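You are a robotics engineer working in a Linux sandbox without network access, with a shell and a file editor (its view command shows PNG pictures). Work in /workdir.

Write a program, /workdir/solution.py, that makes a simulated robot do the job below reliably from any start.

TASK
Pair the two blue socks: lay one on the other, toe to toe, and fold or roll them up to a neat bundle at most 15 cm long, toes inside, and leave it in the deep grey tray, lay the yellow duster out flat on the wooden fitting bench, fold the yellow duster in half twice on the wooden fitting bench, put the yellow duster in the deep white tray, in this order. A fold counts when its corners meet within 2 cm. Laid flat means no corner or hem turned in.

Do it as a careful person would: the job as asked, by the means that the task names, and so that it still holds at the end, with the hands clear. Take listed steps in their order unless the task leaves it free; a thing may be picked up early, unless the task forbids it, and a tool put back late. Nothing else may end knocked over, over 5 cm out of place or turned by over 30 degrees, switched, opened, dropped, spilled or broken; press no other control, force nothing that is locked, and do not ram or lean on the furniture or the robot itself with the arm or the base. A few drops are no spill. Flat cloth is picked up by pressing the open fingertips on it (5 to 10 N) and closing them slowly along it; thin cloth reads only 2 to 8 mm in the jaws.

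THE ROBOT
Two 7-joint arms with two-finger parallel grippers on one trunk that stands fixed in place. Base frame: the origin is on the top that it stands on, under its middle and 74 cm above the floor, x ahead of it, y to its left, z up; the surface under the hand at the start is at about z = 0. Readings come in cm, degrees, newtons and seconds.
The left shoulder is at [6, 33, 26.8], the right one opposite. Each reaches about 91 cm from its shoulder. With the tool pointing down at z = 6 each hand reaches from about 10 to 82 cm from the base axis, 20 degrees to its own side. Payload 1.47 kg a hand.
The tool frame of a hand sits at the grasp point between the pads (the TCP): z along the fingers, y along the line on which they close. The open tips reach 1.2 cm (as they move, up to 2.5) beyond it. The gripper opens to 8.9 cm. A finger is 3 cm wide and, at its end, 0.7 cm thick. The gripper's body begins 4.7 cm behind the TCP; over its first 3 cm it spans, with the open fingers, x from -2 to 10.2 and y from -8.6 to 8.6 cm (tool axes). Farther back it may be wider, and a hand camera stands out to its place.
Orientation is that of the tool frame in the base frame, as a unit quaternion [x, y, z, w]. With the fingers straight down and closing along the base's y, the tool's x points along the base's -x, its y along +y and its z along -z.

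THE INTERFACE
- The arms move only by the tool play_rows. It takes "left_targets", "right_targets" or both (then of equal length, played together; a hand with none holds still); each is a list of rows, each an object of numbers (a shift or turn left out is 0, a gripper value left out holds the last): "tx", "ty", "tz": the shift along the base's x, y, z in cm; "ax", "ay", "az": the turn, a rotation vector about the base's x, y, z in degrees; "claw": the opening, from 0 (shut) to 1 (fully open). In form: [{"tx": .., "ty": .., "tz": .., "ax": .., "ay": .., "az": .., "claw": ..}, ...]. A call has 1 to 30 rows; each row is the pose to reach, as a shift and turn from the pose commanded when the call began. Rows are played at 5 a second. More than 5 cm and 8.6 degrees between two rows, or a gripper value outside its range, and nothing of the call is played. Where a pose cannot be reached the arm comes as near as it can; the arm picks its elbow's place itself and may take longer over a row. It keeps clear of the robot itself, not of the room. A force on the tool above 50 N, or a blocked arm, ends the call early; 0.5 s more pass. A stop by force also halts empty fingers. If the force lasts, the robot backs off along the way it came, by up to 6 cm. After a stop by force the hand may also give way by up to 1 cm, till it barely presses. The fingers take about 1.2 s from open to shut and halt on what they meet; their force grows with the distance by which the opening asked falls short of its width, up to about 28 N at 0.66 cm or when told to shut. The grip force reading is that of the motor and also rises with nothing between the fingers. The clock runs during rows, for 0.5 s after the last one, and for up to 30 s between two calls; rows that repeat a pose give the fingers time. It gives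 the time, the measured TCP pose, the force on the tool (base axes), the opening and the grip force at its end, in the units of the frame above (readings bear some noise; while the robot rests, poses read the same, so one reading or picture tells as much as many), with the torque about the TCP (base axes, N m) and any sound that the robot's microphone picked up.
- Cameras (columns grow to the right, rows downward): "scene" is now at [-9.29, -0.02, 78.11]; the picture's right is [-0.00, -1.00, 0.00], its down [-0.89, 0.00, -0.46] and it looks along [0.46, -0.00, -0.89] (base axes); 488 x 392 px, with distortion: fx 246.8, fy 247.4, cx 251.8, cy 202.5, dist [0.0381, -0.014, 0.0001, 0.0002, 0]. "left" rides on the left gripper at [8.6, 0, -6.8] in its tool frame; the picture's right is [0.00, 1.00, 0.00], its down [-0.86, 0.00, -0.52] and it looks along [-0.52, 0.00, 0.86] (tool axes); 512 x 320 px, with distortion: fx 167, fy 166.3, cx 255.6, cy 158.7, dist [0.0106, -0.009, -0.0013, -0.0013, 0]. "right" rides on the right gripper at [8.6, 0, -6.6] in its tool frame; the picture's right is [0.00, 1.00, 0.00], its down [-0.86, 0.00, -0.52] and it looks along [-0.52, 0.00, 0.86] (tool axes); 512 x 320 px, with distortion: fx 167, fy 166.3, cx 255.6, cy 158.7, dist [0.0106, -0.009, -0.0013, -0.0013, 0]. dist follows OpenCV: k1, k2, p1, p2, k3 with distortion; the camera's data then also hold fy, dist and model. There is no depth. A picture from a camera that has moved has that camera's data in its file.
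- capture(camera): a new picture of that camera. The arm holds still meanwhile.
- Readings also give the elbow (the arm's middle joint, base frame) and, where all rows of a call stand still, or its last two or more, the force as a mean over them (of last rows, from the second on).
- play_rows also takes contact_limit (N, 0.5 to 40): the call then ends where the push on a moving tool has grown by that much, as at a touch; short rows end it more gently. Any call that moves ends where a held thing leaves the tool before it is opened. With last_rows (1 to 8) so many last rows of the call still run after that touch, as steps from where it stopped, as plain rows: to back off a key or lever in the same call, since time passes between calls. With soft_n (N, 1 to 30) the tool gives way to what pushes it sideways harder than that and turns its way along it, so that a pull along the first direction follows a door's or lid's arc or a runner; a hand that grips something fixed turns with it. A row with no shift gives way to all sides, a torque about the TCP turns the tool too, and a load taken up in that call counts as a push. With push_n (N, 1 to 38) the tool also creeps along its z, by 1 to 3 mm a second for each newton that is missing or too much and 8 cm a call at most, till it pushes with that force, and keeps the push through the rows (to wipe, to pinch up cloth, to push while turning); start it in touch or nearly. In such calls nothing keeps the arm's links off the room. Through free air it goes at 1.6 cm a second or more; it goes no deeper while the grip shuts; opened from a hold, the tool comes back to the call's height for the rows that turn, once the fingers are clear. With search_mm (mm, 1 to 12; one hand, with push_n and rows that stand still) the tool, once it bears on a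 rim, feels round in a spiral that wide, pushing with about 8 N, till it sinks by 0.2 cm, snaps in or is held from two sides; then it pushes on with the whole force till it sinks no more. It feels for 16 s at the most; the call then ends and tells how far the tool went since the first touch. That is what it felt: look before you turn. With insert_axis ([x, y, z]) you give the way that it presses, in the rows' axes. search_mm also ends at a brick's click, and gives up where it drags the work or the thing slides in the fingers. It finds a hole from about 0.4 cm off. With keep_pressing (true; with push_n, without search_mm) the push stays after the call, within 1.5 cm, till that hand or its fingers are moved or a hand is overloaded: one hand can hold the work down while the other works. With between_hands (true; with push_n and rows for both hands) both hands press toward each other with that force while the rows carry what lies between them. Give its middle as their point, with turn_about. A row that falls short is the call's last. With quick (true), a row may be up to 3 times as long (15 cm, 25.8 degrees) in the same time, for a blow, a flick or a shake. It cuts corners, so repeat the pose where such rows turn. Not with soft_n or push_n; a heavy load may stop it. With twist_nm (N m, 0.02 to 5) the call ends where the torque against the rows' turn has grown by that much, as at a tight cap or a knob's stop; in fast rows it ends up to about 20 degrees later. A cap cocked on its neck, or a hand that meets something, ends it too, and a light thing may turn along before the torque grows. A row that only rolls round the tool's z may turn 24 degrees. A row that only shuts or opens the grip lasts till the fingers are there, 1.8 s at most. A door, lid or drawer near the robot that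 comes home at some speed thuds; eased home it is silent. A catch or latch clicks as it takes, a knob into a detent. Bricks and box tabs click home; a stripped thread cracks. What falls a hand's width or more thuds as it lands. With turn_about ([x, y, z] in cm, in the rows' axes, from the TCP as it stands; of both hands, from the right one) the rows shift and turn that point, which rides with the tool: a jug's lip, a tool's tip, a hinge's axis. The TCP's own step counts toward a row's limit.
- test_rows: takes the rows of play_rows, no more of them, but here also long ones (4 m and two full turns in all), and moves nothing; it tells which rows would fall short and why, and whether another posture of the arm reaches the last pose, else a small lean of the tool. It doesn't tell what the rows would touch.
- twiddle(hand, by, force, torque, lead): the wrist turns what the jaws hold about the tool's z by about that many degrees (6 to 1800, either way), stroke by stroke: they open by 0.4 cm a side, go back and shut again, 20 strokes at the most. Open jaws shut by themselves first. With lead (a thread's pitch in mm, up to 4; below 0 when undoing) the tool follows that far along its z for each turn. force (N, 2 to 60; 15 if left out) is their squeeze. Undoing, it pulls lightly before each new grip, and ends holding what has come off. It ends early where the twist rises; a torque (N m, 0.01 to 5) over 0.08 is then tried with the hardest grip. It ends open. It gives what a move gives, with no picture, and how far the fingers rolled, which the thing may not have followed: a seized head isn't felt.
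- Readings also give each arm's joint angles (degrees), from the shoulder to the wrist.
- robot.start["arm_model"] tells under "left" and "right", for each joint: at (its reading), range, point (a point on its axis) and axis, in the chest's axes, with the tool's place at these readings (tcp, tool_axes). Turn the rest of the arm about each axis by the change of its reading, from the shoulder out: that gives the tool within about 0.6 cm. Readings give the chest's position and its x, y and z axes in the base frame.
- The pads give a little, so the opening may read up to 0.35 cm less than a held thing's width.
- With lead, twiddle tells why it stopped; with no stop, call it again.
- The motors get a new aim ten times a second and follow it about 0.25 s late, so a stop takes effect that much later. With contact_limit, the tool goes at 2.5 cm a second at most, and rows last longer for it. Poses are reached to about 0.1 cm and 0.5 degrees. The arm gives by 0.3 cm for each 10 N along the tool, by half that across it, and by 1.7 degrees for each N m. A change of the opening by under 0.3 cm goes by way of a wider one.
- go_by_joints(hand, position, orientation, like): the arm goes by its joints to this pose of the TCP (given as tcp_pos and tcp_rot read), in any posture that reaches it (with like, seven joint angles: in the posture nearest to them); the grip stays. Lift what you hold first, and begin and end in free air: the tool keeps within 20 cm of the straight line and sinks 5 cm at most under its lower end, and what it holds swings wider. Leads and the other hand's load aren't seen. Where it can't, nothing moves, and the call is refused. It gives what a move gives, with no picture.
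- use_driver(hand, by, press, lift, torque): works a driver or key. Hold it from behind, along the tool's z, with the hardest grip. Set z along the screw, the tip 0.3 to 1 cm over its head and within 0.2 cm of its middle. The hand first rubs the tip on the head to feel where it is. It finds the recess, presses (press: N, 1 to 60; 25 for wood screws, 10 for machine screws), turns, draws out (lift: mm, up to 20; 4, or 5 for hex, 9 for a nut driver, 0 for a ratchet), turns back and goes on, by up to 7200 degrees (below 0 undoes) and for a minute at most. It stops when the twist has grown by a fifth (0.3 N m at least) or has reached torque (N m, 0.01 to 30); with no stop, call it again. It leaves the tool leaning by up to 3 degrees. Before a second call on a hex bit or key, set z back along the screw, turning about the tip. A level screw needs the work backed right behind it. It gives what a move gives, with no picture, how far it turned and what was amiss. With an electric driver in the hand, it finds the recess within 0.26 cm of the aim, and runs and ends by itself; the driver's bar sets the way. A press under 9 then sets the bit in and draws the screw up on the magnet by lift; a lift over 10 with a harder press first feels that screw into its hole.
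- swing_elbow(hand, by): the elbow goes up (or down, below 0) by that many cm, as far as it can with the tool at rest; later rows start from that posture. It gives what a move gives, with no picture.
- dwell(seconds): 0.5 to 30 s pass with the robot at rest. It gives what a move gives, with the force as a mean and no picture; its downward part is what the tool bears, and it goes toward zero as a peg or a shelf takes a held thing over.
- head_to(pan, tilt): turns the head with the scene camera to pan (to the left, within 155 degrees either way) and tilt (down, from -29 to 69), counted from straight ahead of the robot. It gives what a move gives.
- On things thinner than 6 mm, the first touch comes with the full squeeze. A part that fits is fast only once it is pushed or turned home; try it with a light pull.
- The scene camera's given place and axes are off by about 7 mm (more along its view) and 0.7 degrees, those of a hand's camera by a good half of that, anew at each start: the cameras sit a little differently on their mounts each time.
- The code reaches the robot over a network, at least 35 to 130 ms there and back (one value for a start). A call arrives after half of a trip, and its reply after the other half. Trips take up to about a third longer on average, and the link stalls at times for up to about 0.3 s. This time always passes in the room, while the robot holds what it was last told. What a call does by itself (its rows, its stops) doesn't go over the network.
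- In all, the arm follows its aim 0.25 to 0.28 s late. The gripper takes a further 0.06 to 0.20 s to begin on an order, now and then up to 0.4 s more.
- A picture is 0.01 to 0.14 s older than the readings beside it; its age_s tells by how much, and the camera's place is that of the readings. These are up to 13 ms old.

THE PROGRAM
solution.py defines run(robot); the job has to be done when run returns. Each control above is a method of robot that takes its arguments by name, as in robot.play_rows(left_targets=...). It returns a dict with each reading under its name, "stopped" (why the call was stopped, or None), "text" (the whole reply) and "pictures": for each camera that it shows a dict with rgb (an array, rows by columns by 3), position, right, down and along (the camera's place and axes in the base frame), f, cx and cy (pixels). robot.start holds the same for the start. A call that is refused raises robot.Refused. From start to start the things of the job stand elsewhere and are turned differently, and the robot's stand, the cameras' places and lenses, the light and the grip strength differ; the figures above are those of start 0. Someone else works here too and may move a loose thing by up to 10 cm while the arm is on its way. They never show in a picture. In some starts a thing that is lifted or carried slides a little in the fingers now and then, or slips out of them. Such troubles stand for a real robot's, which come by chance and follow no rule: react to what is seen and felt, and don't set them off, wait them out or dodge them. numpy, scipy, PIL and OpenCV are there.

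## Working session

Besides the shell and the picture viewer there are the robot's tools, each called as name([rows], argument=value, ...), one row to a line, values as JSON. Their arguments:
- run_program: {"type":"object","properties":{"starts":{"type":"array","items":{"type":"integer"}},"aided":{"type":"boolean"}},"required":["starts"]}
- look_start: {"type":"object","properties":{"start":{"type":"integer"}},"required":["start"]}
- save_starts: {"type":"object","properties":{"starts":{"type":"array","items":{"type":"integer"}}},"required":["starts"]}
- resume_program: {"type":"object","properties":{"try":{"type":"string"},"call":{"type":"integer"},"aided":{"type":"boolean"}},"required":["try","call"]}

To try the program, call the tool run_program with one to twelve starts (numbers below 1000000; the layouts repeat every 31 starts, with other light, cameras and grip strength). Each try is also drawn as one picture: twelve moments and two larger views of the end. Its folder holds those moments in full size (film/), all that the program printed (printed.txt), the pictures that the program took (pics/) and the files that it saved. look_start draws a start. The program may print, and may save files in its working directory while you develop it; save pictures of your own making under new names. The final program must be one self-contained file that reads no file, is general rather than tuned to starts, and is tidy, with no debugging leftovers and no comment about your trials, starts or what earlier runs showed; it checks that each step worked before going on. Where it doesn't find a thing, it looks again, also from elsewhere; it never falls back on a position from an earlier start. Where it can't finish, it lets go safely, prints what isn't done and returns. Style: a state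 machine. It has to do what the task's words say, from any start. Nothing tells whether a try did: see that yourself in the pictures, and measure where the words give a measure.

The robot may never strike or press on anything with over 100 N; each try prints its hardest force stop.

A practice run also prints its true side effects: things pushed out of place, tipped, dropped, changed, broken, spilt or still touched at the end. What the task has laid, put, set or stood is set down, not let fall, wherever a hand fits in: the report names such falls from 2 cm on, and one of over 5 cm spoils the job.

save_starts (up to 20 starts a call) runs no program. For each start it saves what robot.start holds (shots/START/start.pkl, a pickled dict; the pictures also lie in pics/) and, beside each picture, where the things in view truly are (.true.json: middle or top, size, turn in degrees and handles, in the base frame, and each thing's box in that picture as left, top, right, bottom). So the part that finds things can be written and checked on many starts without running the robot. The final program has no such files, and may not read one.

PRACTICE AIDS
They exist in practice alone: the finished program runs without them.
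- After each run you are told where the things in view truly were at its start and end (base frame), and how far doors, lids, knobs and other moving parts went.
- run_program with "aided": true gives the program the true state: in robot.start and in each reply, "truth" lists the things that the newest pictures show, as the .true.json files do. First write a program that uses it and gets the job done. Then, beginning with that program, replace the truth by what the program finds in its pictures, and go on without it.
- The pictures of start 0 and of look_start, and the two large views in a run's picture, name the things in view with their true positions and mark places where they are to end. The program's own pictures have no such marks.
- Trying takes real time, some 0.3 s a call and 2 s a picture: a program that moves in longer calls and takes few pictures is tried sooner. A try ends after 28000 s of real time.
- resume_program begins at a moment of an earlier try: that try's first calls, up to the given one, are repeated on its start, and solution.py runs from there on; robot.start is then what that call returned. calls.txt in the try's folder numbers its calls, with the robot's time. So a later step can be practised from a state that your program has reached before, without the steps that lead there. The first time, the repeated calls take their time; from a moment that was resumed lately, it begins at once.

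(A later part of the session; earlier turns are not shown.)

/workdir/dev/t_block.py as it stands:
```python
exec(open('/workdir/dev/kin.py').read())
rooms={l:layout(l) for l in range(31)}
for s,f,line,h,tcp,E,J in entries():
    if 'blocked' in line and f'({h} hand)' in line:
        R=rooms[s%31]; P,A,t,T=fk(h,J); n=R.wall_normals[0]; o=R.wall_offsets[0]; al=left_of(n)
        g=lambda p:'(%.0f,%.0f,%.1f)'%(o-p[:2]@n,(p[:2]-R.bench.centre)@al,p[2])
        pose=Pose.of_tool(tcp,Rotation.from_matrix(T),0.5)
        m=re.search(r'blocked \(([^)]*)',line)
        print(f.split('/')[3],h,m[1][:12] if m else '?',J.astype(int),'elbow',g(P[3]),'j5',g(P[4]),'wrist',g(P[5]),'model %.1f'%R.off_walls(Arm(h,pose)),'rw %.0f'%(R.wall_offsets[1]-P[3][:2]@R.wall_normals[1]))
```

```bash
cd /workdir; cat dev/t_swivel.py; echo ------; cat dev/t_shelf2.py; echo ------; cat dev/fake.py dev/t1.py dev/lays.py; R=028 python dev/t_block.py
```

```text
exec(open('/workdir/dev/kin.py').read())
def swivel(h,J):
    P,A,t,T=fk(h,J); a=direction(P[5]-P[0]); e=P[3]-P[0]; e=direction(e-a*(e@a)); up=direction(np.array([0,0,1.])-a*a[2]); lf=np.cross(up,a)
    return np.degrees(np.arctan2(e@lf,e@up))
if __name__=='__main__':
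  last={}; out=[]
  for s,f,line,h,tcp,E,J in entries():
    k=(f,h); w=swivel(h,J)
    if k in last and 'play_rows' in line and 'blocked' not in line:
        w0,t0,J0=last[k]
        if abs(w0)>12 and norm(tcp-t0)>6: out.append((f.split('/')[3],h[0],round(w0),round(w),int(line.split()[2]),(tcp-t0).round().astype(int).tolist(),J0[:5].astype(int).tolist(),J[:5].astype(int).tolist()))
    last[k]=(w,tcp,J)
  print(len(out))
  import random; random.seed(1)
  for o in sorted(random.sample(out,min(45,len(out))),key=lambda o:(o[1],o[2])): print(*o)
------
import pickle,numpy as np
from scipy.optimize import differential_evolution
rows=pickle.load(open('/tmp/shelf.pkl','rb'))
B=np.array([r[0] for r in rows]); E,L,U,A=[np.array([r[k] for r in rows]) for k in(5,6,7,8)]
def gap(x):
    D,H,lat,r1,r2,a0=x
    g=[]
    for k in np.linspace(0,1,6):
        c=E+L*lat*(1-k)+U*7.75*k+A*a0*k; r=r1+(r2-r1)*k
        d=np.c_[c[:,0]-D,H-c[:,1]]; g.append(np.hypot(*np.maximum(d,0).T)+np.minimum(d.max(1),0)-r)
    for al in (a0+5,a0+10,a0+15,a0+20):
        c=E+U*7.75+A*al; d=np.c_[c[:,0]-D,H-c[:,1]]; g.append(np.hypot(*np.maximum(d,0).T)+np.minimum(d.max(1),0)-r2)
    return np.min(g,0)
def cost(x):
    g=gap(x); return (np.abs(g[B]-0.2)**1.5).sum()+(np.maximum(-g[~B],0)**1.5).sum()*2
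res=differential_evolution(cost,[(18,30),(60,66),(-9,9),(4,6.5),(4,5.5),(0,14)],seed=1,tol=1e-4); print(res.x.round(2),res.fun)
g=gap(res.x)
for r,x in zip(rows,g):
    if r[0] and ('027' in r[2] or '018' in r[2] or '022' in r[2] or '020' in r[2]): print('B',r[2],r[4].astype(int),round(x,1))
print('021',g[B&np.array(['021' in r[2] for r in rows])].round(1))
for i in np.argsort(np.where(B,99,g))[:14]: print('ok',rows[i][2],rows[i][3],rows[i][4].astype(int),round(g[i],1),rows[i][10])
------
exec(open('/workdir/dev/kin.py').read())
class Fake:
    """kinematic stand-in: reaches every pose, elbow up"""
    class Refused(Exception): pass
    def __init__(s,start,verbose=True):
        s.start=dict(pickle.load(open(f'/workdir/shots/{start}/start.pkl','rb'))); s.r=dict(s.start); s.verbose=verbose
    def put(s,hand,pos,quat,J=None):
        s.r[hand+'_tcp_pos']=list(pos); s.r[hand+'_tcp_rot']=list(quat)
        if J is not None: s.r[hand+'_joint angles']=list(J)
    def go_by_joints(s,hand,position,orientation,like):
        if s.verbose: print('swing',hand,np.round(position),np.round(like))
        s.put(hand,position,orientation,like); return dict(s.r,stopped=None)
    def play_rows(s,**k):
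        for hand in HANDS:
            if hand+'_targets' in k:
                t=k[hand+'_targets'][-1]; R=Rotation.from_rotvec([t['ax'],t['ay'],t['az']],degrees=True)*Rotation.from_quat(s.r[hand+'_tcp_rot'])
                s.put(hand,np.array(s.r[hand+'_tcp_pos'])+[t['tx'],t['ty'],t['tz']],R.as_quat())
        return dict(s.r,stopped=None)
import sys,json,glob; 
src=''.join(open(f).read() for f in sorted(glob.glob('/workdir/src/[a-y]_*.py'))); exec(src)
np.set_printoptions(precision=2,suppress=True,linewidth=160)
def loadv(f):
    p=json.load(open(f[:-4]+'.json')); p['rgb']=cv2.imread(f)[:,:,::-1].copy(); return View(p)
def top(view,centre,half=20,z=0.3,cell=0.1):
    g=Grid(centre,half,cell); c,seen=view.from_above(g,z); im=np.clip(c-4,0,255).astype(np.uint8)[::-1,::-1].copy()
    im[~seen[::-1,::-1]]//=2
    n=im.shape[0]-1
    px=lambda p:(int(round(n-(p[1]-g.origin[1])/cell)),int(round(n-(p[0]-g.origin[0])/cell)))
    return im,px
def tile(ims,cols,out='/workdir/view/a.png'):
    h=max(i.shape[0] for i in ims); w=max(i.shape[1] for i in ims)
    ims=[np.pad(i,((0,h-i.shape[0]),(0,w-i.shape[1]),(0,0))) for i in ims]
    while len(ims)%cols: ims.append(np.zeros_like(ims[0]))
    cv2.imwrite(out,np.vstack([np.hstack(ims[i:i+cols]) for i in range(0,len(ims),cols)])[:,:,::-1])
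def text(im,t,p=(3,12),c=(255,0,0)): cv2.putText(im,t,p,0,0.42,c,1,cv2.LINE_AA)
def show_duster(v,around,half=21,cell=0.1):
    sh=cloth_in(v,is_yellow,around)
    if not sh: return top(v,around,half,cell=cell)[0]
    s=sh[0]; im,px=top(v,s.box.centre,half,cell=cell)
    for c in s.corners():
        cv2.circle(im,px(c.xy),2,(255,0,0),-1); text(im,f'{c.quality():.2f} {c.angle:.0f}',(px(c.xy)[0]-30,px(c.xy)[1]-5),(0,0,160))
    text(im,f'{s.area:.0f} {s.whole}'); return im
import pickle
def pv(f):
    d=pickle.load(open(f,'rb')); v=View.__new__(View); v.__dict__.update(d); v.rgb=v.rgb.astype(np.float32); v.blocked=np.unpackbits(d['blocked'])[:v.rgb.shape[0]*v.rgb.shape[1]].reshape(v.rgb.shape[:2])>0; return v
def views(start,pat,run='*'):
    d=sorted(glob.glob(f'/workdir/runs/{run}_start{start}'))[-1]; return sorted(glob.glob(f'{d}/views/{pat}.pkl'))
def layout(s):
    th={}
    for k in [s]+[x for x in map(int,__import__('os').listdir('/workdir/shots')) if x%31==s and x!=s]:
      for c in('scene','left','right'):
        for t in json.load(open(f'/workdir/shots/{k}/pics/000_{c}.true.json'))['things']:
            if 'bench' in t['name']: th['bench']=Box(np.array(t['top'][:2]),t['yaw'],np.array(t['size']))
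            elif 'tray' in t['name']: th[t['name'].split()[1]]=Box(np.array(t.get('centre',t.get('top'))[:2]),t['yaw'],np.array([21.,20]) if 'white' in t['name'] else np.array([20.,19]))
            elif 'duster' in t['name']: th['duster']=t
    R=Room(th['bench']); R.trays={k:th[k] for k in('white','grey') if k in th}; R.duster=th['duster']; return R
def draw(R,cell=0.4):
    im=np.full((330,420,3),255,np.uint8); px=lambda p:np.round(np.stack([(100-p[...,1])/cell,(110-p[...,0])/cell],-1)).astype(np.int32)
    cv2.fillPoly(im,[px(R.bench.corners())],(235,215,180))
    for t in R.trays.values(): cv2.fillPoly(im,[px(t.corners())],(130,130,130))
    for f in(*SHOULDER.values(),np.zeros(2)): cv2.circle(im,tuple(px(f[:2])),int(6.5/cell),(0,0,0),-1)
    cv2.circle(im,tuple(px(np.array(R.duster['centre'][:2]))),int(9/cell),(230,190,0),1)
    return im,px
028_start15 left hand on some [-14  -6   0 102 -12  88 107] elbow (65,34,56.5) j5 (32,42,60.6) wrist (32,42,60.6) model 6.4 rw 101
028_start5 right forearm on s [140 -43 -62 113 -40  88 -94] elbow (8,-37,49.9) j5 (27,-8,56.4) wrist (27,-8,56.4) model -9.9 rw 30
028_start5 right forearm on s [136 -41 -61 115 -38  83 -96] elbow (9,-39,50.6) j5 (27,-9,55.9) wrist (27,-9,55.9) model -9.2 rw 28
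028_start5 right forearm on s [133 -40 -60 119 -38  78 -96] elbow (9,-40,50.9) j5 (27,-10,54.2) wrist (27,-10,54.2) model -8.0 rw 27
028_start5 right forearm on s [129 -38 -58 124 -39  72 -97] elbow (10,-41,51.6) j5 (28,-11,52.3) wrist (28,-11,52.3) model -6.6 rw 26
028_start5 right forearm on s [124 -36 -57 130 -41  61 -96] elbow (10,-42,52.2) j5 (28,-12,49.2) wrist (28,-12,49.2) model -3.6 rw 25
028_start5 right ? [ 21  -5   3 130   1  55  15] elbow (25,-41,56.4) j5 (13,-11,43.2) wrist (13,-11,43.2) model 0.2 rw 26
028_start5 right ? [ 32   3   0 120  -2  58   2] elbow (24,-37,55.8) j5 (17,-5,43.6) wrist (17,-5,43.6) model 0.5 rw 30
028_start5 right ? [ 32  -3  -4 128   1  56   1] elbow (25,-40,56.3) j5 (15,-9,43.0) wrist (15,-9,43.0) model 0.4 rw 27
028_start5 right forearm on s [ 19  -9   5 135   1  55  -1] elbow (26,-43,56.6) j5 (14,-13,42.7) wrist (14,-13,42.7) model -0.0 rw 24
028_start5 right forearm on s [ 24  -8   1 134   0  55   0] elbow (26,-43,56.5) j5 (15,-12,42.7) wrist (15,-12,42.7) model 0.0 rw 24
028_start5 right forearm on s [ 20  -9   4 135   1  54  -1] elbow (26,-43,56.6) j5 (14,-13,42.7) wrist (14,-13,42.7) model 0.0 rw 24
028_start5 right ? [ 20 -10   4 136   1  54  -1] elbow (26,-43,56.6) j5 (14,-13,42.7) wrist (14,-13,42.7) model 0.0 rw 24
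028_start5 right forearm on s [ 20  -9   4 135   1  55  -2] elbow (26,-43,56.6) j5 (14,-13,42.7) wrist (14,-13,42.7) model -0.0 rw 24
028_start5 right forearm on s [ 19  -9   5 134   1  55  -2] elbow (26,-43,56.6) j5 (14,-13,43.3) wrist (14,-13,43.3) model 0.0 rw 24
028_start5 right forearm on s [ 19  -9   5 134   1  55  -2] elbow (26,-43,56.6) j5 (14,-13,43.3) wrist (14,-13,43.3) model 0.0 rw 24
028_start5 right forearm on s [ 23  -8   1 134   0  55  -1] elbow (26,-43,56.5) j5 (14,-12,42.7) wrist (14,-12,42.7) model 0.1 rw 24
028_start3 right ? [ 60  23  -6  70   2 106 131] elbow (30,-13,51.7) j5 (36,21,57.7) wrist (36,21,57.7) model 4.1 rw 54
028_start3 right forearm on s [51 19  6 80 -2 84 -2] elbow (28,-14,52.8) j5 (35,20,55.2) wrist (35,20,55.2) model 3.2 rw 53
028_start24 right ? [ 55  23   1  70   0 100 150] elbow (29,-23,51.7) j5 (35,11,57.7) wrist (35,11,57.7) model 4.0 rw 44
028_start24 right forearm on s [ 52  15   6  90  -2  80 -13] elbow (28,-26,53.8) j5 (36,8,52.4) wrist (36,8,52.4) model 2.8 rw 41
028_start24 right forearm on s [58 12  1 95  0 73 -9] elbow (29,-28,54.4) j5 (37,6,51.8) wrist (37,6,51.8) model 1.9 rw 39
028_start8 left ? [-13  -6  -1 101 -12  89 107] elbow (65,34,56.5) j5 (32,43,61.2) wrist (32,43,61.2) model 6.2 rw 101
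028_start8 right arm near the [ 99 -33  -9 150   7  73 127] elbow (65,-44,54.2) j5 (66,-10,45.4) wrist (66,-10,45.4) model 16.5 rw 23
028_start2 right upper arm on [102  -3 -15 130   5  69 -95] elbow (62,-54,56.3) j5 (60,-22,41.9) wrist (60,-22,41.9) model -0.0 rw 13
028_start2 right upper arm on [100  -4 -20 141   9  51 -76] elbow (61,-54,56.4) j5 (57,-26,36.5) wrist (57,-26,36.5) model -0.3 rw 13
028_start2 right upper arm on [ 102   -2   16  147   77  125 -104] elbow (65,-54,56.3) j5 (77,-31,32.6) wrist (77,-31,32.6) model 1.8 rw 13
```

```bash
cd /workdir; ONLY=d NOVAR=1 python dev/rep.py 028 | cut -c1-1500
```

```text
0 (L0,824.5s) D0 0.3 | D0 0.59 | D0 1.0 813:29.9x27.9 | D1 423:28.6x15.4 m0.4,0.5 | D2 229:15.7x15.3 m4.5 u-0.3,0.7,-3.5 v0.5,-0.3,-1.8 top4.5 | D3 219:16.1x15.6 m4.6 u0.2,0.4,-4.2 v0.8,0.1,0.0 top4.4 | !inspect_duster3: the trays cannot be found | D3 223:16.4x15.7 m4.6 u0.2,0.4,-4.2 v0.8,0.1,0.1 top4.4 | !inspect_duster3: the trays cannot be found | D3 221:16.2x15.7 m4.6 u0.2,0.4,-4.2 v0.8,0.1,0.0 top4.4 | D0 0.22 | D0 0.24 | D0 0.48 | D0 0.53 | !spread_duster: stopped in row 4 (right hand): the held thing left the tool; t | D0 0.53 | D0 0.33 | D0 0.63 | D0 1.0 818:29.7x28.0
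1 (L1,696.6s) D0 0.3 | D0 0.55 | !spread_duster: stopped in row 7 (right hand): the held thing left the tool; t | D0 0.49 | D0 0.43 | D0 0.79 | D0 0.98 803:30.2x28.0 | D1 428:29.2x15.5 m0.9,1.5 | FORCED | D1 428:29.2x15.5 m0.9,1.5 | D0 0.48 | D0 1.0 819:29.7x28.2 | D1 432:28.9x15.5 m0.7,1.2 | D2 221:15.2x15.1 m2.4 u0.6,0.7,-1.6 v0.3,0.1,-0.8 top3.3 | D3 218:15.4x15.1 m2.5 u1.0,0.5,-1.5 v0.7,1.0,0.3 top3.6
2 (L2,816.7s) D0 0.3 | D0 0.57 | D0 0.89 | D0 1.0 816:29.8x28.0 | D1 424:29.1x15.5 m0.8,0.9 | FORCED | D1 424:29.0x15.5 m0.8,0.9 | D0 0.5 | D0 1.0 806:30.0x28.0 | D1 417:28.3x15.4 m0.4,1.1 | D2 218:15.4x14.8 m1.7 u0.0,0.6,-0.9 v0.2,0.1,-0.8 top3.3 | D3 230:16.5x15.3 m4.5 u4.4,3.7,1.9 v0.9,1.4,1.1 top3.4 | !inspect_duster3: the right arm would touch a wall | D3 231:16.6x15.3 m4.5 u4.4,3.7,1.9 v0.9,1.4,1.1 top3.4 | !inspect_duster3: stopped (right hand): the arm was blocked (upper arm on someth | D3 231:16.6x15.4 m4.5 u4.4,3.7,1.9 v0.9,1.4,1.1 top3.4 | !inspect_duster3: stopped (right hand): the arm was blocked (upper arm on someth | D3 231:16.6x15.3 m4.5 u4.4,3.7,1.9 v0.9,1.4,1.1 top3.4 | !inspect_duster3: stopped (right hand): the arm was blocked (upper arm on someth | D3 231:16.6x15.3 m4.5 u4.4,3.7,1.9 v0.9,1.4,1.1 top3.4 | !inspect_duster3: the right hand fell short | !inspect_duster3: the right arm would touch the other | !inspect_duster3: the right arm would touch the other | !inspect_duster3: the right arm would touch the other | !inspect_duster3: the right arm would touch the other | !inspect_duster3: the right arm would touch the other | !inspect_duster3: the right arm would touch the other | !inspect_duster3: the right arm would touch the other | !inspect_duster3: the right arm would touch the other | !inspect_duster3: the right arm would touch the other | !inspect_duster3: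 the right arm would touch the other | !inspect_duster3: the right arm would touch the other
3 (L3,739.5s) D0 0.3 | D0 0.62 | !spread_duster: stopped in row 17 (right hand): the arm was blocked; the comma | D0 0.39 | D0 0.52 | D0 0.55 | D0 0.84 | !spread_duster: stopped in row 12 (right hand): the arm was blocked (forearm o | D0 0.45 | D0 0.5 | D0 0.57 | D0 1.0 811:29.8x27.9 | D1 423:28.6x15.4 m0.6,0.7 | D2 230:15.6x15.3 m1.6 u-0.1,1.0,-0.6 v0.6,0.6,0.6 top3.4 | D3 220:15.4x14.7 m2.5 u-0.0,-0.4,-1.9 v0.6,1.3,1.6 top3.7 | !inspect_duster3: the right arm would touch a wall | D3 220:15.4x14.7 m2.5 u-0.0,-0.4,-1.9 v0.6,1.3,1.6 top3.7 | !inspect_duster3: the right arm would touch a wall | D3 220:15.4x14.7 m2.5 u-0.0,-0.4,-1.9 v0.6,1.3,1.6 top3.7 | !inspect_duster3: the right arm would touch a wall | D3 220:15.4x14.7 m2.5 u-0.0,-0.4,-1.9 v0.6,1.3,1.6 top3.7 | !inspect_duster3: the right arm would touch a wall | D3 220:15.4x14.7 m2.5 u-0.0,-0.4,-1.9 v0.6,1.3,1.6 top3.7
5 (L5,736.1s) !survey: stopped in row 3 (right hand): the arm was blocked (forearm on | !survey: stopped in row 2 (right hand): the arm was blocked (forearm on | !survey: stopped in row 3 (right hand): the arm was blocked (forearm on | !survey: stopped in row 2 (right hand): the arm was blocked (forearm on | !survey: stopped in row 3 (right hand): the arm was blocked (forearm on | D0 0.3 | !drag_duster: stopped (right hand): the arm was blocked; the commanded pose | D0 0.3 | D0 0.52 | D0 0.81 | D0 0.5 | D0 0.29 | D0 0.22 | D0 0.28 | !inspect_duster0: stopped (right hand): the arm was blocked; the commanded pose | D0 0.42 | !inspect_duster0: stopped (right hand): the arm was blocked; the commanded pose | D0 0.44 | D0 0.74 | D0 0.99 803:29.9x27.5 | !fold_in_half: stopped (right hand): the arm was blocked (forearm on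 somethin | D1 801:29.9x27.4 m26.2,26.9 | !fold_in_half: stopped (right hand): the arm was blocked (forearm on somethin | D1 802:30.0x27.5 m26.2,26.9 | !fold_in_half: stopped (right hand): the arm was blocked (forearm on somethin | !inspect_duster1: stopped (right hand): the arm was blocked; the commanded pose | D1 802:30.0x27.5 m26.2,26.9 | !fold_in_half: stopped (right hand): the arm was blocked (forearm on somethin | D1 801:29.9x27.4 m26.2,26.9 | !fold_in_half: stopped (right hand): the arm was blocked (forearm on somethin | D1 801:29.9x27.4 m26.2,26.9 | !fold_in_half: stopped (right hand): the arm was blocked (forearm on somethin | D1 801:29.9x27.4 m26.2,26.9 | !
8 (L8,1710.6s) !stack_socks: stopped in row 1 (left hand): the arm was blocked; the command | D0 0.3 | D0 0.58 | D0 1.0 814:30.2x27.8 | D1 429:29.0x15.5 m0.1,1.0 | D2 219:15.2x14.8 m3.3 u-0.5,-0.4,-3.2 v1.1,1.0,-0.6 top4.3 | D3 207:15.7x15.2 m2.4 u-0.1,0.7,-1.7 v1.3,-0.0,-0.1 top4.8 | D0 0.25 | D0 0.37 | D0 0.64 | D0 1.0 813:29.9x28.0 | D1 440:31.3x14.8 m0.5,2.2 | D2 234:16.7x14.7 m2.5 u0.6,0.9,-1.5 v-2.1,-0.3,-0.6 top4.3 | D3 217:15.9x14.2 m3.1 u0.4,0.4,-2.1 v-1.7,0.1,0.1 top4.7 | !inspect_duster3: the trays cannot be found | D3 217:15.9x14.1 m3.1 u0.4,0.4,-2.1 v-1.7,0.1,0.1 top4.7 | !inspect_duster3: the trays cannot be found | D3 217:15.9x14.2 m3.1 u0.4,0.4,-2.1 v-1.7,0.1,0.1 top4.7 | !inspect_duster3: the trays cannot be found | D3 218:15.9x14.1 m3.1 u0.4,0.4,-2.1 v-1.7,0.1,0.1 top4.7 | !inspect_duster3: stopped (right hand): the arm was blocked (arm near the robot' | D3 217:15.9x14.2 m3.1 u0.4,0.4,-2.1 v-1.7,0.1,0.1 top4.7 | !inspect_duster3: the trays cannot be found | D3 217:15.9x14.2 m3.1 u0.4,0.4,-2.1 v-1.7,0.1,0.1 top4.7 | !inspect_duster3: the trays cannot be found | D3 218:16.0x14.2 m3.1 u0.4,0.4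,-2.1 v-1.7,0.1,0.1 top4.7 | !inspect_duster3: the trays cannot be found | D3 217:15.9x14.2 m3.1 u0.4,0.4,-2.1 v-1.7,0.1,0.1 top4.7 | !inspect_duster3: the trays cannot be found | D3 217:15.9x14.1 m3.1 u0.4,0.4,-2.1 v-1.7,0.1,0.1 top4.7 | !inspect_duster3: the trays cannot be found | D3 217:15.9x14.1 m3.1 u0.4,0.4,-2.1 v-1.7,0.1,0.1 top4.7 | !inspect_duster3: the trays can
10 (L10,803.8s) D0 0.31 | D0 0.61 | D0 1.0 821:30.0x28.0 | D1 428:28.9x15.4 m1.0,1.4 | D2 227:15.4x15.4 m3.5 u-0.9,-0.3,-3.5 v1.3,0.6,0.1 top3.8 | D3 225:17.9x14.4 m6.8 u3.9,4.3,0.0 v4.2,5.3,6.4 top4.9 | D0 0.26 | !drag_duster: the left hand holds nothing | D0 0.27 | !drag_duster: the left hand holds nothing | D0 0.28 | !drag_duster: the left hand holds nothing | D0 0.27 | !drag_duster: the left hand holds nothing | D0 0.27 | !drag_duster: the left hand holds nothing | D0 0.28 | D0 0.39 | D0 0.35 | D0 0.4 | D0 0.37 | D0 0.94 769:29.7x28.0 | D0 0.99 802:29.8x27.9
11 (L11,2128.1s) !inspect_socks3: no clear view of the grey tray | !inspect_socks3: no clear view of the grey tray | !inspect_socks3: no clear view of the grey tray | !inspect_socks3: no clear view of the grey tray | !inspect_socks3: no clear view of the grey tray | !inspect_socks3: no clear view of the grey tray | !inspect_socks3: no clear view of the grey tray | !inspect_socks3: no clear view of the grey tray | !inspect_socks3: no clear view of the grey tray | !inspect_socks3: no clear view of the grey tray | !inspect_socks3: no clear view of the grey tray | !inspect_socks3: no clear view of the grey tray | !inspect_socks3: no clear view of the grey tray | !inspect_socks3: no clear view of the grey tray | !inspect_socks3: no clear view of the grey tray | !inspect_socks3: no clear view of the grey tray
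13 (L13,723.8s) D0 0.3 | D0 0.55 | D0 0.88 | D0 0.99 821:29.9x28.0 | D1 431:28.7x15.4 m0.4,0.5 | D2 223:15.6x15.3 m1.7 u-0.3,0.9,-0.8 v0.3,-0.4,-0.8 top3.3 | D3 242:18.4x18.2 m14.2 u11.0,9.7,8.2 v-9.1,-4.2,-3.5 top4.5 | !inspect_duster3: the right arm would touch a wall | D3 241:18.3x18.2 m14.2 u11.0,9.7,8.2 v-9.1,-4.2,-3.5 top4.5 | !inspect_duster3: the right arm would touch a wall | D3 242:18.3x18.2 m14.2 u11.0,9.7,8.2 v-9.1,-4.2,-3.5 top4.5 | !inspect_duster3: the right arm would touch a wall | D3 242:18.3x18.2 m14.2 u11.0,9.7,8.2 v-9.1,-4.2,-3.5 top4.5 | !inspect_duster3: the right arm would touch a wall | D3 242:18.3x18.2 m14.2 u10.9,9.7,8.2 v-9.1,-4.2,-3.5 top4.5 | !inspect_duster3: the right arm would touch a wall | D3 242:18.3x18.2 m14.2 u10.9,9.7,8.2 v-9.1,-4.2,-3.5 top4.5 | !inspect_duster3: the right hand fell short | !inspect_duster3: the right arm would touch the other | !inspect_duster3: the right arm would touch the other | !inspect_duster3: the right arm would touch the other | !inspect_duster3: the right arm would touch the other | !inspect_duster3: the right arm would touch the other | !inspect_duster3: the right arm would touch the other | !inspect_duster3: the right arm would touch the other | !inspect_duster3: the right arm would touch the other | !inspect_duster3: the right arm would touch the other | !inspect_duster3: the right arm would touch the other
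15 (L15,977.1s) !stack_socks: stopped in row 1 (left hand): the arm was blocked (hand on som | D0 0.3 | D0 0.59 | D0 1.0 825:30.2x28.0 | D1 444:29.4x15.6 m1.2,1.4 | FORCED | D1 445:29.5x15.6 m1.2,1.4 | D0 0.51 | D0 1.0 822:30.1x28.3 | D1 428:28.6x16.3 m1.2,4.0 | D2 238:16.3x16.1 m4.1 u-2.8,-1.1,-3.5 v2.2,-1.5,1.3 top4.2 | D3 228:16.1x15.7 m3.9 u-2.7,-1.4,-3.6 v2.2,-0.9,1.6 top4.8 | D0 0.26 | D0 0.48 | D0 0.56 | D0 0.62 | D0 0.62 | D0 0.6 | D0 0.61 | D0 0.61 | D0 0.61 | D0 0.61
20 (L20,705.5s) D0 0.3 | D0 0.6 | D0 1.0 809:30.0x27.9 | D1 423:28.9x15.4 m0.1,1.1 | D2 222:15.6x14.6 m1.7 u0.1,-0.4,-1.6 v0.3,0.7,-0.1 top4.0 | !stow_duster: the right hand fell short | D3 217:16.2x15.1 m2.5 u-1.5,-0.4,0.5 v-1.4,-0.3,0.0 top3.7 | D0 0.25 | D0 0.26 | D0 0.57 | D0 0.87 | D0 1.0 811:29.7x27.8 | D1 419:31.2x14.3 m0.6,1.0 | D2 225:16.5x14.4 m3.7 u-0.4,0.9,-2.8 v1.1,0.0,0.4 top4.9 | D3 215:15.9x14.9 m2.8 u-0.2,0.5,-2.1 v1.1,-0.2,0.9 top4.6
24 (L24,1001.6s) D0 0.3 | !drag_duster: the right hand holds nothing | D0 0.33 | D0 0.88 | D0 1.0 819:29.9x28.1 | D1 426:31.2x14.4 m0.6,0.7 | FORCED | D1 432:31.5x14.5 m0.6,0.7 | D0 0.48 | !spread_duster: stopped in row 22 (right hand): the arm was blocked; the comma | D0 0.36 | !spread_duster: stopped in row 10 (right hand): the arm was blocked (forearm o | D0 0.33 | !spread_duster: stopped in row 10 (right hand): the arm was blocked (forearm o | D0 0.17 | D0 0.18 | D0 0.18 | D0 0.19 | D0 0.21 | D0 0.44 | D0 0.56 | D0 0.8 | D0 0.93 748:29.8x27.3 | D0 1.0 820:29.8x28.1 | D1 416:30.8x14.1 m0.7,0.8 | D2 225:16.1x14.6 m1.7 u-0.5,1.0,-0.1 v0.4,-0.5,0.0 top3.7 | D3 223:15.8x15.0 m4.6 u-3.4,-0.1,-1.6 v3.1,1.9,3.2 top3.6 | !inspect_duster3: the right arm would touch a wall | D3 222:15.7x15.0 m4.6 u-3.5,-0.1,-1.6 v3.1,1.9,3.2 top3.6
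```

```bash
cd /workdir; ls runs | sed 's/_start.*//' | uniq -c | tr '\n' ' '; echo; grep -l -i "stow\|carry\|transfer" dev/e*.py; cat dev/e15.py dev/e14.py | cut -c1-260 | head -80; cat dev/t_f2.py
```

```text
      1 004       4 005       2 006      12 007       8 008       8 009      12 010       1 011       1 012       2 014       2 015      12 016       1 017      12 018       1 019       4 020       3 021       8 022       6 023       1 024       1 025      12 026      12 027      12 028 
dev/e14.py
dev/e16.py
dev/e5.py
def main(r):
    v=pop()
    for k,x in v.items():
        if isinstance(x,dict): globals()[k].__dict__.update(x)
        else: globals()[k]=x
    J=Job(r); drive(r,J,J.survey,limit=34)
def best_grip(J,xy,u):
    return max(((h,unwound(h,Pose(xy,0.,heading(u)+s))) for h in HANDS for s in(-90,90)),key=lambda g:min(J.room.margin(*g,alone=True),2)-abs(Arm(*g).roll)/300)
def lay(J,h,g,end,u,hang,zend):
    A=J.arms; at=lambda back,z:replace(g,xy=end-u*back,z=z)
    A.glide({h:[g.shifted(up=3),g.shifted(up=hang+2.5)]},2.0); A.picture(h)
    A.glide({h:[at(hang+5,hang+2.5)]},3); A.glide({h:[at(hang+3,hang+0.5),at(2,zend+2),at(0,zend)]},1.5)
def hang_fold(J,sh,w,press,d=1,zend=1.8,fwd=2.0):
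    A=J.arms; u=unit(wrap(sh.box.angle,110,180))*d; h,g=best_grip(J,sh.box.centre,u)
    g=J.take('duster',sh,{h:g},w,1.5,press)[h]; log('W',A.width(h))
    lay(J,h,g,g.xy+u*4,u,(sh.box.size[0]-w)/2+0.7,zend); A.picture(h)
    A.let_go([h],4.0,{h:u*fwd} if fwd else None); J.places['duster']=Box(g.xy,heading(u),V(16,16)); return u
def transfer(J,sh,u,side,w,inside,press,press2=0.4):
    # side +1: at the crease, -1: at the hems, 0 middle
    A=J.arms; u=unit(wrap(sh.box.angle,heading(u),90)); al=(sh.outline-sh.box.centre)@u; L=np.ptp(al); e=u*(side or 1)
    xy=sh.box.centre+e*(L/2-inside-w/2)*abs(side); h,g=best_grip(J,xy,u)
    g=J.take('duster',sh,{h:g},w,3.0,press)[h]; log('W',A.width(h))
    lay(J,h,g,g.xy,e,(L-w-inside if side else (L-w)/2)+0.7,2.0); log('W',A.width(h))
    A.feel({h:replace(g,z=0.)},0.4,3.5); z=Pose.of_tool(*A.measured(h),A.opening[h]).z; log('Z',z)
    A.set_jaws({h:replace(g,z=max(z-press2,0.1))},w); A.glide({h:[g.shifted(up=3),g.shifted(up=8)]},2.)
def main(r):
    v=pop(); J=resumed(r,START%31); sh=see(J,'duster',1)
    u=hang_fold(J,sh,*v['fold']); sh=see(J,'duster',2)
    for k,t in enumerate(v['tr']):
        transfer(J,sh,u,*t); sh=see(J,'duster',3+k)
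import sys,glob,json,re,numpy as np
# for each second fold: corner offsets before and after, by layer, along the fold (u) and toward the open side (v)
N=lambda v:np.linalg.norm(v,axis=-1)
for run in sys.argv[1:]:
  for d in sorted(glob.glob(f'/workdir/runs/{run}_start*'),key=lambda d:int(d.split('start')[1])):
    state='';prev=None;var='';held=None;last=None
    for line in open(d+'/log.txt'):
        if line.startswith('=='): state=line[3:].strip()
        elif line.startswith('VAR'):
            m=re.search(r"HALVED'?[=:] ?(dict)?[({](.*?)[)}]",line); var=re.sub(r"[' ]|wipe': 0,|height.*?,|jaws.*?,",'',m[2]) if m else var
        elif line.startswith('HELD') and 'quarter' in state: held=line[5:].strip()
        elif line.startswith('     T yell'): last=np.array(json.loads(line[12:line.index(' top')])); top=line.split()[-3]
        elif line.startswith('SEEN') and state=='inspect_duster1': prev=last
        elif line.startswith('SEEN') and state=='inspect_duster2' and prev is not None:
            mv=N((last-prev)[:,:2]); c=np.argsort(-mv)[:2]; f=np.argsort(-mv)[2:]
            l4,l3=c[np.argsort(prev[c,2])]; l1,l2=f[np.argsort(prev[f,2])]
            u=prev[f,:2].mean(0)-prev[c,:2].mean(0); u/=N(u); v=np.array([-u[1],u[0]])
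            P=lambda a:'(%4.1f,%4.1f)'%(a[:2]@u,a[:2]@v)
            D=N(last[:,None,:2]-last[:,:2]).max()
            print(d[-11:].replace('_start',':'),'before L4-L3',P(prev[l3]-prev[l4]),'L2',P(prev[l2]-prev[l1]),'| L2',P(last[l2]-last[l1]),'L3',P(last[l3]-last[l1]),'L4-L3',P(last[l4]-last[l3]),'m%.1f'%D,'top',top,'w',held,var,'z',last[[l1,l2,l3,l4],2].tolist())
            prev=None
```

```bash
cd /workdir; for r in 022 023 024 025 026 027; do echo "== $r"; ONLY=d NOVAR=1 python dev/rep.py $r 2>/dev/null | grep -o "^[0-9]* \|D[23] [^|]*" | tr '\n' ' ' | cut -c1-2500; echo; done; cat dev/v_q.py
```

```text
== 022
0  2  5  7  13  14  21  24  

== 023

== 024

== 025

== 026

== 027
0  D2 230:15.7x15.4 m3.3 u0.2,-0.6,-3.1 v0.9,0.9,0.7 top3.4  D3 272:22.7x14.6 m14.7 u4.5,14.6,11.6 v-2.8,-1.9,-1.3 top7.1 1  D2 221:15.2x15.2 m2.6 u0.6,0.0,-2.0 v-0.7,-0.3,-1.3 top5.3  2  3  D2 236:17.0x14.6 m5.0 u0.0,0.1,-4.3 v1.9,1.4,-0.6 top5.8  D3 211:15.8x14.3 m4.6 u2.4,3.8,-0.8 v2.0,0.4,0.9 top6.1 5  7  D2 217:15.4x14.6 m1.3 u0.2,0.1,-1.0 v0.1,-0.1,-0.6 top3.6  D3 206:15.9x14.3 m1.6 u0.4,0.1,-1.2 v0.6,1.2,1.1 top4.3 9  D2 217:15.4x14.5 m1.6 u-0.4,0.0,-1.5 v0.7,0.2,0.5 top3.5  D2 154:17.3x10.7 m5.8 u0.8,-2.3,-2.2 v-0.9,4.0,4.0 top7.8  D2 210:17.8x15.8 m5.2 u5.0,1.6,4.7 v1.6,-1.7,0.2 top6.8  D2 209:19.2x15.1 m5.2 u-0.9,1.7,0.6 v5.1,1.1,4.6 top6.7  14  D2 271:20.5x17.8 m15.5 u-15.1,-0.7,-0.3 v3.7,0.5,-1.1 top3.9  D2 175:21.5x12.1 m16.6 u-0.5,-14.8,-0.2 v-1.2,-7.7,-0.6 top7.1  D2 197:18.9x14.4 m14.4 u3.9,3.6,-6.7 v-5.6,-2.4,-12.5 top9.0  D2 216:19.0x14.8 m13.0 u1.7,2.7,-7.4 v-1.6,-6.9,-10.6 top7.3  16  D2 226:15.4x15.3 m1.8 u-0.2,1.2,-0.6 v0.4,0.1,-0.2 top3.5  D2 171:16.2x16.2 m12.6 u-2.2,-11.9,-8.8 v1.7,4.1,5.9 top7.8  D3 250:20.0x17.1 m16.4 u-12.3,-12.8,-15.7 v-0.2,-4.8,-4.8 top5.6 19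  D2 275:20.8x17.8 m15.4 u14.1,14.0,15.0 v-2.9,-2.7,-3.5 top3.6  24  D2 218:15.5x14.8 m1.8 u0.4,0.6,-1.1 v0.1,-0.5,-1.1 top3.3  D3 208:15.0x14.9 m4.8 u4.8,4.2,3.5 v0.2,1.8,1.8 top4.2 30  D2 230:15.9x15.3 m3.2 u-0.0,-1.4,-3.1 v1.2,1.6,0.4 top4.4  D2 181:15.9x14.9 m9.5 u0.8,0.5,-1.4 v-9.4,-0.7,-2.2 top7.9  D2 179:16.0x14.8 m9.5 u0.6,0.5,-1.4 v-9.4,-0.7,-2.2 top7.9  D2 179:16.0x14.7 m9.5 u0.6,0.5,-1.4 v-9.4,-0.7,-2.2 top7.9  

exec(open('/workdir/dev/t1.py').read())
import os
exec(open('/workdir/dev/v_socks.py').read().split("if __name__")[0].split('\n',1)[1])
# v_q.py starts: each fold 2 as a row: before, the close-ups, after
ims=[]; run=os.environ.get('R','*'); pat=os.environ.get('P','fold_in_quarter'); n=int(os.environ.get('N',3))
def over(f):
    v=pv(f); sh=cloth_in(v,is_yellow,v.position[:2]); half=17 if sh[0].area>330 else 12
    im,px=top(v,sh[0].box.centre,half,z=0.8,cell=half/100)
    for c in truth_after(f,'yell'):
        for j,p in enumerate(c): cv2.circle(im,px(p),2,[(255,0,0),(0,255,0),(0,0,255),(0,0,0)][j],-1)
    text(im,f'{s} {os.path.basename(f)[:3]}'); return im[:200,:200]
for a in sys.argv[1:]:
    s=a.split(':')[0]; fs=views(s,'*',run); idx=[i for i,f in enumerate(fs) if pat in f and pat not in fs[i-1]]
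    for k,i in enumerate(idx):
        if ':' in a and k!=int(a.split(':')[1]): continue
        j=i
        while j<len(fs) and pat in fs[j]: j+=1
        row=[over([f for f in fs[:i] if 'inspect' in f][-1])]+[np.clip(pv(f).rgb[70:270,141:371],0,255).astype(np.uint8) for f in (fs[i+1:j] if 'quarter' in pat else [fs[i+1]]+fs[j-2:j])[:n]]
        row+=[np.zeros((200,230,3),np.uint8)]*(n+1-len(row))+[over(fs[j]) if j<len(fs) else np.zeros((200,200,3),np.uint8)]; ims.append(np.hstack(row))
tile(ims,1 if len(ims)<5 else 2)
```

```bash
cd /workdir; python dev/t_f2.py 027 028 | sed 's/ z \[.*//' | cut -c1-230; cat dev/drive.py dev/base.py | head -70
```

```text
/027:0 before L4-L3 ( 0.1,-1.1) L2 ( 0.2,-0.8) | L2 ( 0.1,-0.9) L3 (-0.6,-0.9) L4-L3 (-2.5, 0.3) m3.3 top 3.4 w None bite=2.6,lean=25,short=3.2
/027:1 before L4-L3 ( 0.6,-1.6) L2 ( 0.6, 0.6) | L2 ( 0.5, 0.7) L3 ( 0.0, 0.3) L4-L3 (-2.0, 0.9) m2.6 top 5.3 w None bite=3.3,lean=0,short=4.3
/027:3 before L4-L3 ( 0.2,-1.5) L2 (-0.0,-1.9) | L2 ( 0.1,-1.9) L3 ( 0.1,-1.4) L4-L3 (-4.4, 2.0) m5.0 top 5.8 w None bite=4.2,lean=0,wipe=5,short=5
/027:7 before L4-L3 ( 0.7,-0.7) L2 ( 0.0, 0.3) | L2 ( 0.2,-0.1) L3 ( 0.1, 0.1) L4-L3 (-1.1, 0.5) m1.3 top 3.6 w None bite=4.2,lean=0,short=5
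/027:9 before L4-L3 ( 0.2,-0.1) L2 (-0.5,-0.2) | L2 (-0.4,-0.7) L3 ( 0.0,-0.2) L4-L3 (-1.5,-0.2) m1.6 top 3.5 w None bite=4.2,lean=45,short=4
027:14 before L4-L3 ( 0.5,-0.7) L2 (-0.4, 0.2) | L2 (-0.7, 0.5) L3 (-0.3,-1.1) L4-L3 (-14.7, 5.0) m15.5 top 3.9 w None bite=3.3,lean=45,short=3.3
027:16 before L4-L3 ( 0.7, 0.2) L2 (-0.2, 0.3) | L2 (-0.2, 0.4) L3 ( 1.2, 0.2) L4-L3 (-1.8,-0.3) m1.8 top 3.5 w None bite=4.2,lean=25,short=4.7
027:19 before L4-L3 ( 0.6,-0.6) L2 (-0.2,-0.0) | L2 (-0.1,-0.3) L3 ( 0.9, 0.5) L4-L3 (-15.0,-3.4) m15.4 top 3.6 w None bite=3.3,lean=45,wipe=5,short=3.3
027:24 before L4-L3 ( 0.3,-0.7) L2 ( 0.4,-0.1) | L2 ( 0.4,-0.1) L3 ( 0.6, 0.5) L4-L3 (-1.7, 0.5) m1.8 top 3.3 w None bite=5,lean=45,short=4.7,wipe=5
027:30 before L4-L3 ( 0.4, 0.5) L2 ( 0.1, 1.2) | L2 (-0.0, 1.2) L3 (-1.4, 1.6) L4-L3 (-1.7,-1.2) m3.2 top 4.4 w None bite=3.3,lean=0,wipe=5,short=4.3
/028:0 before L4-L3 ( 0.2, 0.5) L2 (-0.2, 0.3) | L2 (-0.3, 0.5) L3 ( 0.7,-0.3) L4-L3 (-4.2,-1.4) m4.5 top 4.5 w 0.76 aside:2,bite:5,lean:0,short:5.6
/028:1 before L4-L3 ( 0.8,-0.9) L2 ( 0.6,-0.4) | L2 ( 0.6,-0.3) L3 ( 0.7,-0.1) L4-L3 (-2.3, 0.8) m2.4 top 3.3 w 1.04 aside:2,bite:5,lean:45,short:4.5
/028:2 before L4-L3 ( 0.5, 0.9) L2 (-0.0,-0.4) | L2 ( 0.0, 0.2) L3 ( 0.6, 0.1) L4-L3 (-1.5,-0.9) m1.7 top 3.3 w 1.33 aside:0,bite:5,lean:45,short:4.5
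/028:3 before L4-L3 ( 0.6,-0.3) L2 (-0.1,-0.6) | L2 (-0.1,-0.6) L3 ( 1.0,-0.6) L4-L3 (-1.6,-0.0) m1.6 top 3.4 w 1.75 aside:0,bite:6,lean:0,short:6.3
/028:8 before L4-L3 (-0.1, 0.0) L2 (-0.5, 0.9) | L2 (-0.5, 1.1) L3 (-0.5, 1.0) L4-L3 (-2.7,-1.8) m3.3 top 4.3 w 1.1 aside:0,bite:4.2,lean:0,short:5
/028:8 before L4-L3 (-0.1,-0.5) L2 (-0.6,-2.2) | L2 (-0.6,-2.1) L3 ( 0.3,-1.8) L4-L3 (-2.3, 0.4) m2.5 top 4.3 w 0.95 aside:0,bite:5,lean:25,short:5.2
028:10 before L4-L3 (-0.2,-1.0) L2 (-0.9, 1.1) | L2 (-1.0, 1.3) L3 (-0.3, 0.6) L4-L3 (-3.2,-0.5) m3.5 top 3.8 w 0.94 aside:0,bite:5,lean:25,short:5.2
028:13 before L4-L3 ( 0.2,-0.3) L2 (-0.3,-0.4) | L2 (-0.2,-0.4) L3 ( 0.7, 0.7) L4-L3 (-1.7,-0.2) m1.7 top 3.3 w 1.35 aside:0,bite:6,lean:45,short:5.2
028:15 before L4-L3 (-0.6, 1.0) L2 ( 1.9, 3.5) | L2 ( 1.8, 3.7) L3 ( 2.8, 2.1) L4-L3 (-3.5,-1.3) m4.1 top 4.2 w 1.08 aside:0,bite:6,lean:0,short:6.3
028:20 before L4-L3 ( 0.9,-0.6) L2 (-0.1,-0.1) | L2 ( 0.1,-0.3) L3 (-0.4,-0.7) L4-L3 (-1.2, 0.8) m1.7 top 4.0 w 1.32 aside:0,bite:5,lean:25,short:5.2
028:20 before L4-L3 ( 0.6, 0.2) L2 (-0.3, 1.0) | L2 (-0.4, 1.1) L3 ( 0.9,-0.0) L4-L3 (-3.7, 0.4) m3.7 top 4.9 w 0.82 aside:2,bite:5,lean:0,short:5.6
028:24 before L4-L3 ( 0.8, 0.2) L2 (-0.6,-0.4) | L2 (-0.5,-0.4) L3 ( 1.0, 0.5) L4-L3 (-1.1,-0.6) m1.7 top 3.7 w 0.9 aside:0,bite:5,lean:0,short:5.6
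def drive(r,J,state,limit=26,until=None):
    fails=0
    for _ in range(limit):
        if state is None or state.__name__==until or fails>3: return state
        name=state.__name__; note(name if not name.startswith('inspect') else f'{name}{J.stage[name[8:]]}')
        try: state=state()
        except Setback as e:
            log('SETBACK',e); fails+=1; J.put_down(); state=J.survey if name=='survey' else J.inspect_duster if J.stage['socks']==4 and name!='inspect_socks' else J.inspect_socks
        if name=='inspect_duster' and hasattr(J,'over'): log('AX',(J.shapes[0].box.centre.round(1).tolist(),round(float(J.shapes[0].box.angle),1),round(float(heading(getattr(J,'lying',J.over))),1)))
        if name.startswith('stow'): log('TRAYS',{k:(t.centre.round(1).tolist(),float(t.angle)) for k,t in J.room.trays.items()})
        if name.startswith('inspect'): log('SEEN',[(round(s.area),s.box.size.round(1).tolist(),round(float(norm(s.outline[::3,None]-s.outline[::3]).max()),1)) for s in getattr(J,'shapes',[])])
        if name=='survey' and J.room:
            R=true_room(r.start['truth']) if 'truth' in r.start else None; log('ROOM',R and (J.room.wall_offsets-R.wall_offsets,[(k,round(norm(t.centre-R.trays[k].centre),1)) for k,t in J.room.trays.items() if k in R.trays]))
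def quick(r,state):
    """skip the survey: room and places from the truth"""
    J=Job(r); T=r.start.get('truth') or []
    if not any('bench' in t['name'] for t in T): T=r.capture(camera='scene')['truth']
    J.room=J.arms.room=true_room(T)
    for n,k in(('socks','blue'),('duster','yell')):
        pts=[c[:2] for t in T if t['name'].startswith(k) for c in t['own_corners']]
        if pts: J.places[n]=Box.around(np.array(pts))
    return J
def pop():
    import fcntl
    with open('/workdir/dev/queue.txt','r+') as f:
        fcntl.flock(f,fcntl.LOCK_EX); L=f.read().strip().split('\n'); f.seek(0); f.truncate(); f.write('\n'.join(L[1:])+'\n')
    log('VAR',L[0]); return eval('dict('+L[0]+')')
def resumed(r,layout_start):
    import json
    J=Job(r); T=[t for c in('scene','left','right') for t in json.load(open(f'/workdir/shots/{layout_start}/pics/000_{c}.true.json'))['things']]
    J.room=J.arms.room=true_room(T)
    for h in HANDS: J.arms.opening[h]=OPEN if J.arms.width(h)>8.8 else J.arms.width(h)
    for c in HANDS:
        T=r.capture(camera=c)['truth']
        for n,k in(('socks','blue'),('duster','yell')):
            pts=[c[:2] for t in T if t['name'].startswith(k) for c in t['own_corners']+t['corners']]
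            if pts: J.places[n]=Box.around(np.array(pts))
    return J
def see(J,name,tag):
    note(f'inspect_{name}{tag}'); J.shapes=J.find(name); log('SEEN',[(round(s.area),s.box.size.round(1).tolist(),s.box.centre.round(0).tolist()) for s in J.shapes]); return J.shapes[0]
import time, os, pickle
import numpy as np, cv2
from scipy.spatial.transform import Rotation as Rot
np.set_printoptions(precision=2, suppress=True, linewidth=160)
DOWN = Rot.from_quat([0,1,0,0])
LOG=[]
def log(*a):
    with open('log.txt','a') as f: print(*a,file=f)
def down(yaw=0.0, tilt=None):
    r = Rot.from_euler('z', yaw, degrees=True) * DOWN
    return r if tilt is None else Rot.from_rotvec(tilt, degrees=True) * r
class Bot:
    def __init__(s, robot):
        s.r = robot; s.last = robot.start; s.t0=time.time(); s.n=0
    def pos(s,h): return np.array(s.last[h+'_tcp_pos'],float)
    def rot(s,h): return Rot.from_quat(s.last[h+'_tcp_rot'])
    def call(s,name,**k):
        t=time.time(); r=getattr(s.r,name)(**k); s.n+=1
        if 'left_tcp_pos' in r: s.last=r
        hs=[h for h in('left','right') if h+'_targets' in k or k.get('hand')==h]
        log(f"[{s.n}] {name} real {time.time()-t:.1f} sim {r.get('time_s')} {(r.get('stopped') or '')[:70]} {' '.join(r.get('pictures',{}))}", *[f"{h} {r.get(h+'_tcp_pos')} F{r.get(h+'_ft_force')} w{r.get(h+'_gripper_width')} g{r.get(h+'_gripper_force')}" for h in hs])
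        return r
    def rows(s,h,path):
        p0,r0=s.pos(h),s.rot(h); out=[]
        for p,r,c in path:
            d=p-p0; a=(r*r0.inv()).as_rotvec(degrees=True)
            row=dict(tx=d[0],ty=d[1],tz=d[2],ax=a[0],ay=a[1],az=a[2])
            if c is not None: row['claw']=float(c)
            out.append({k:float(v) for k,v in row.items()})
        return out
```

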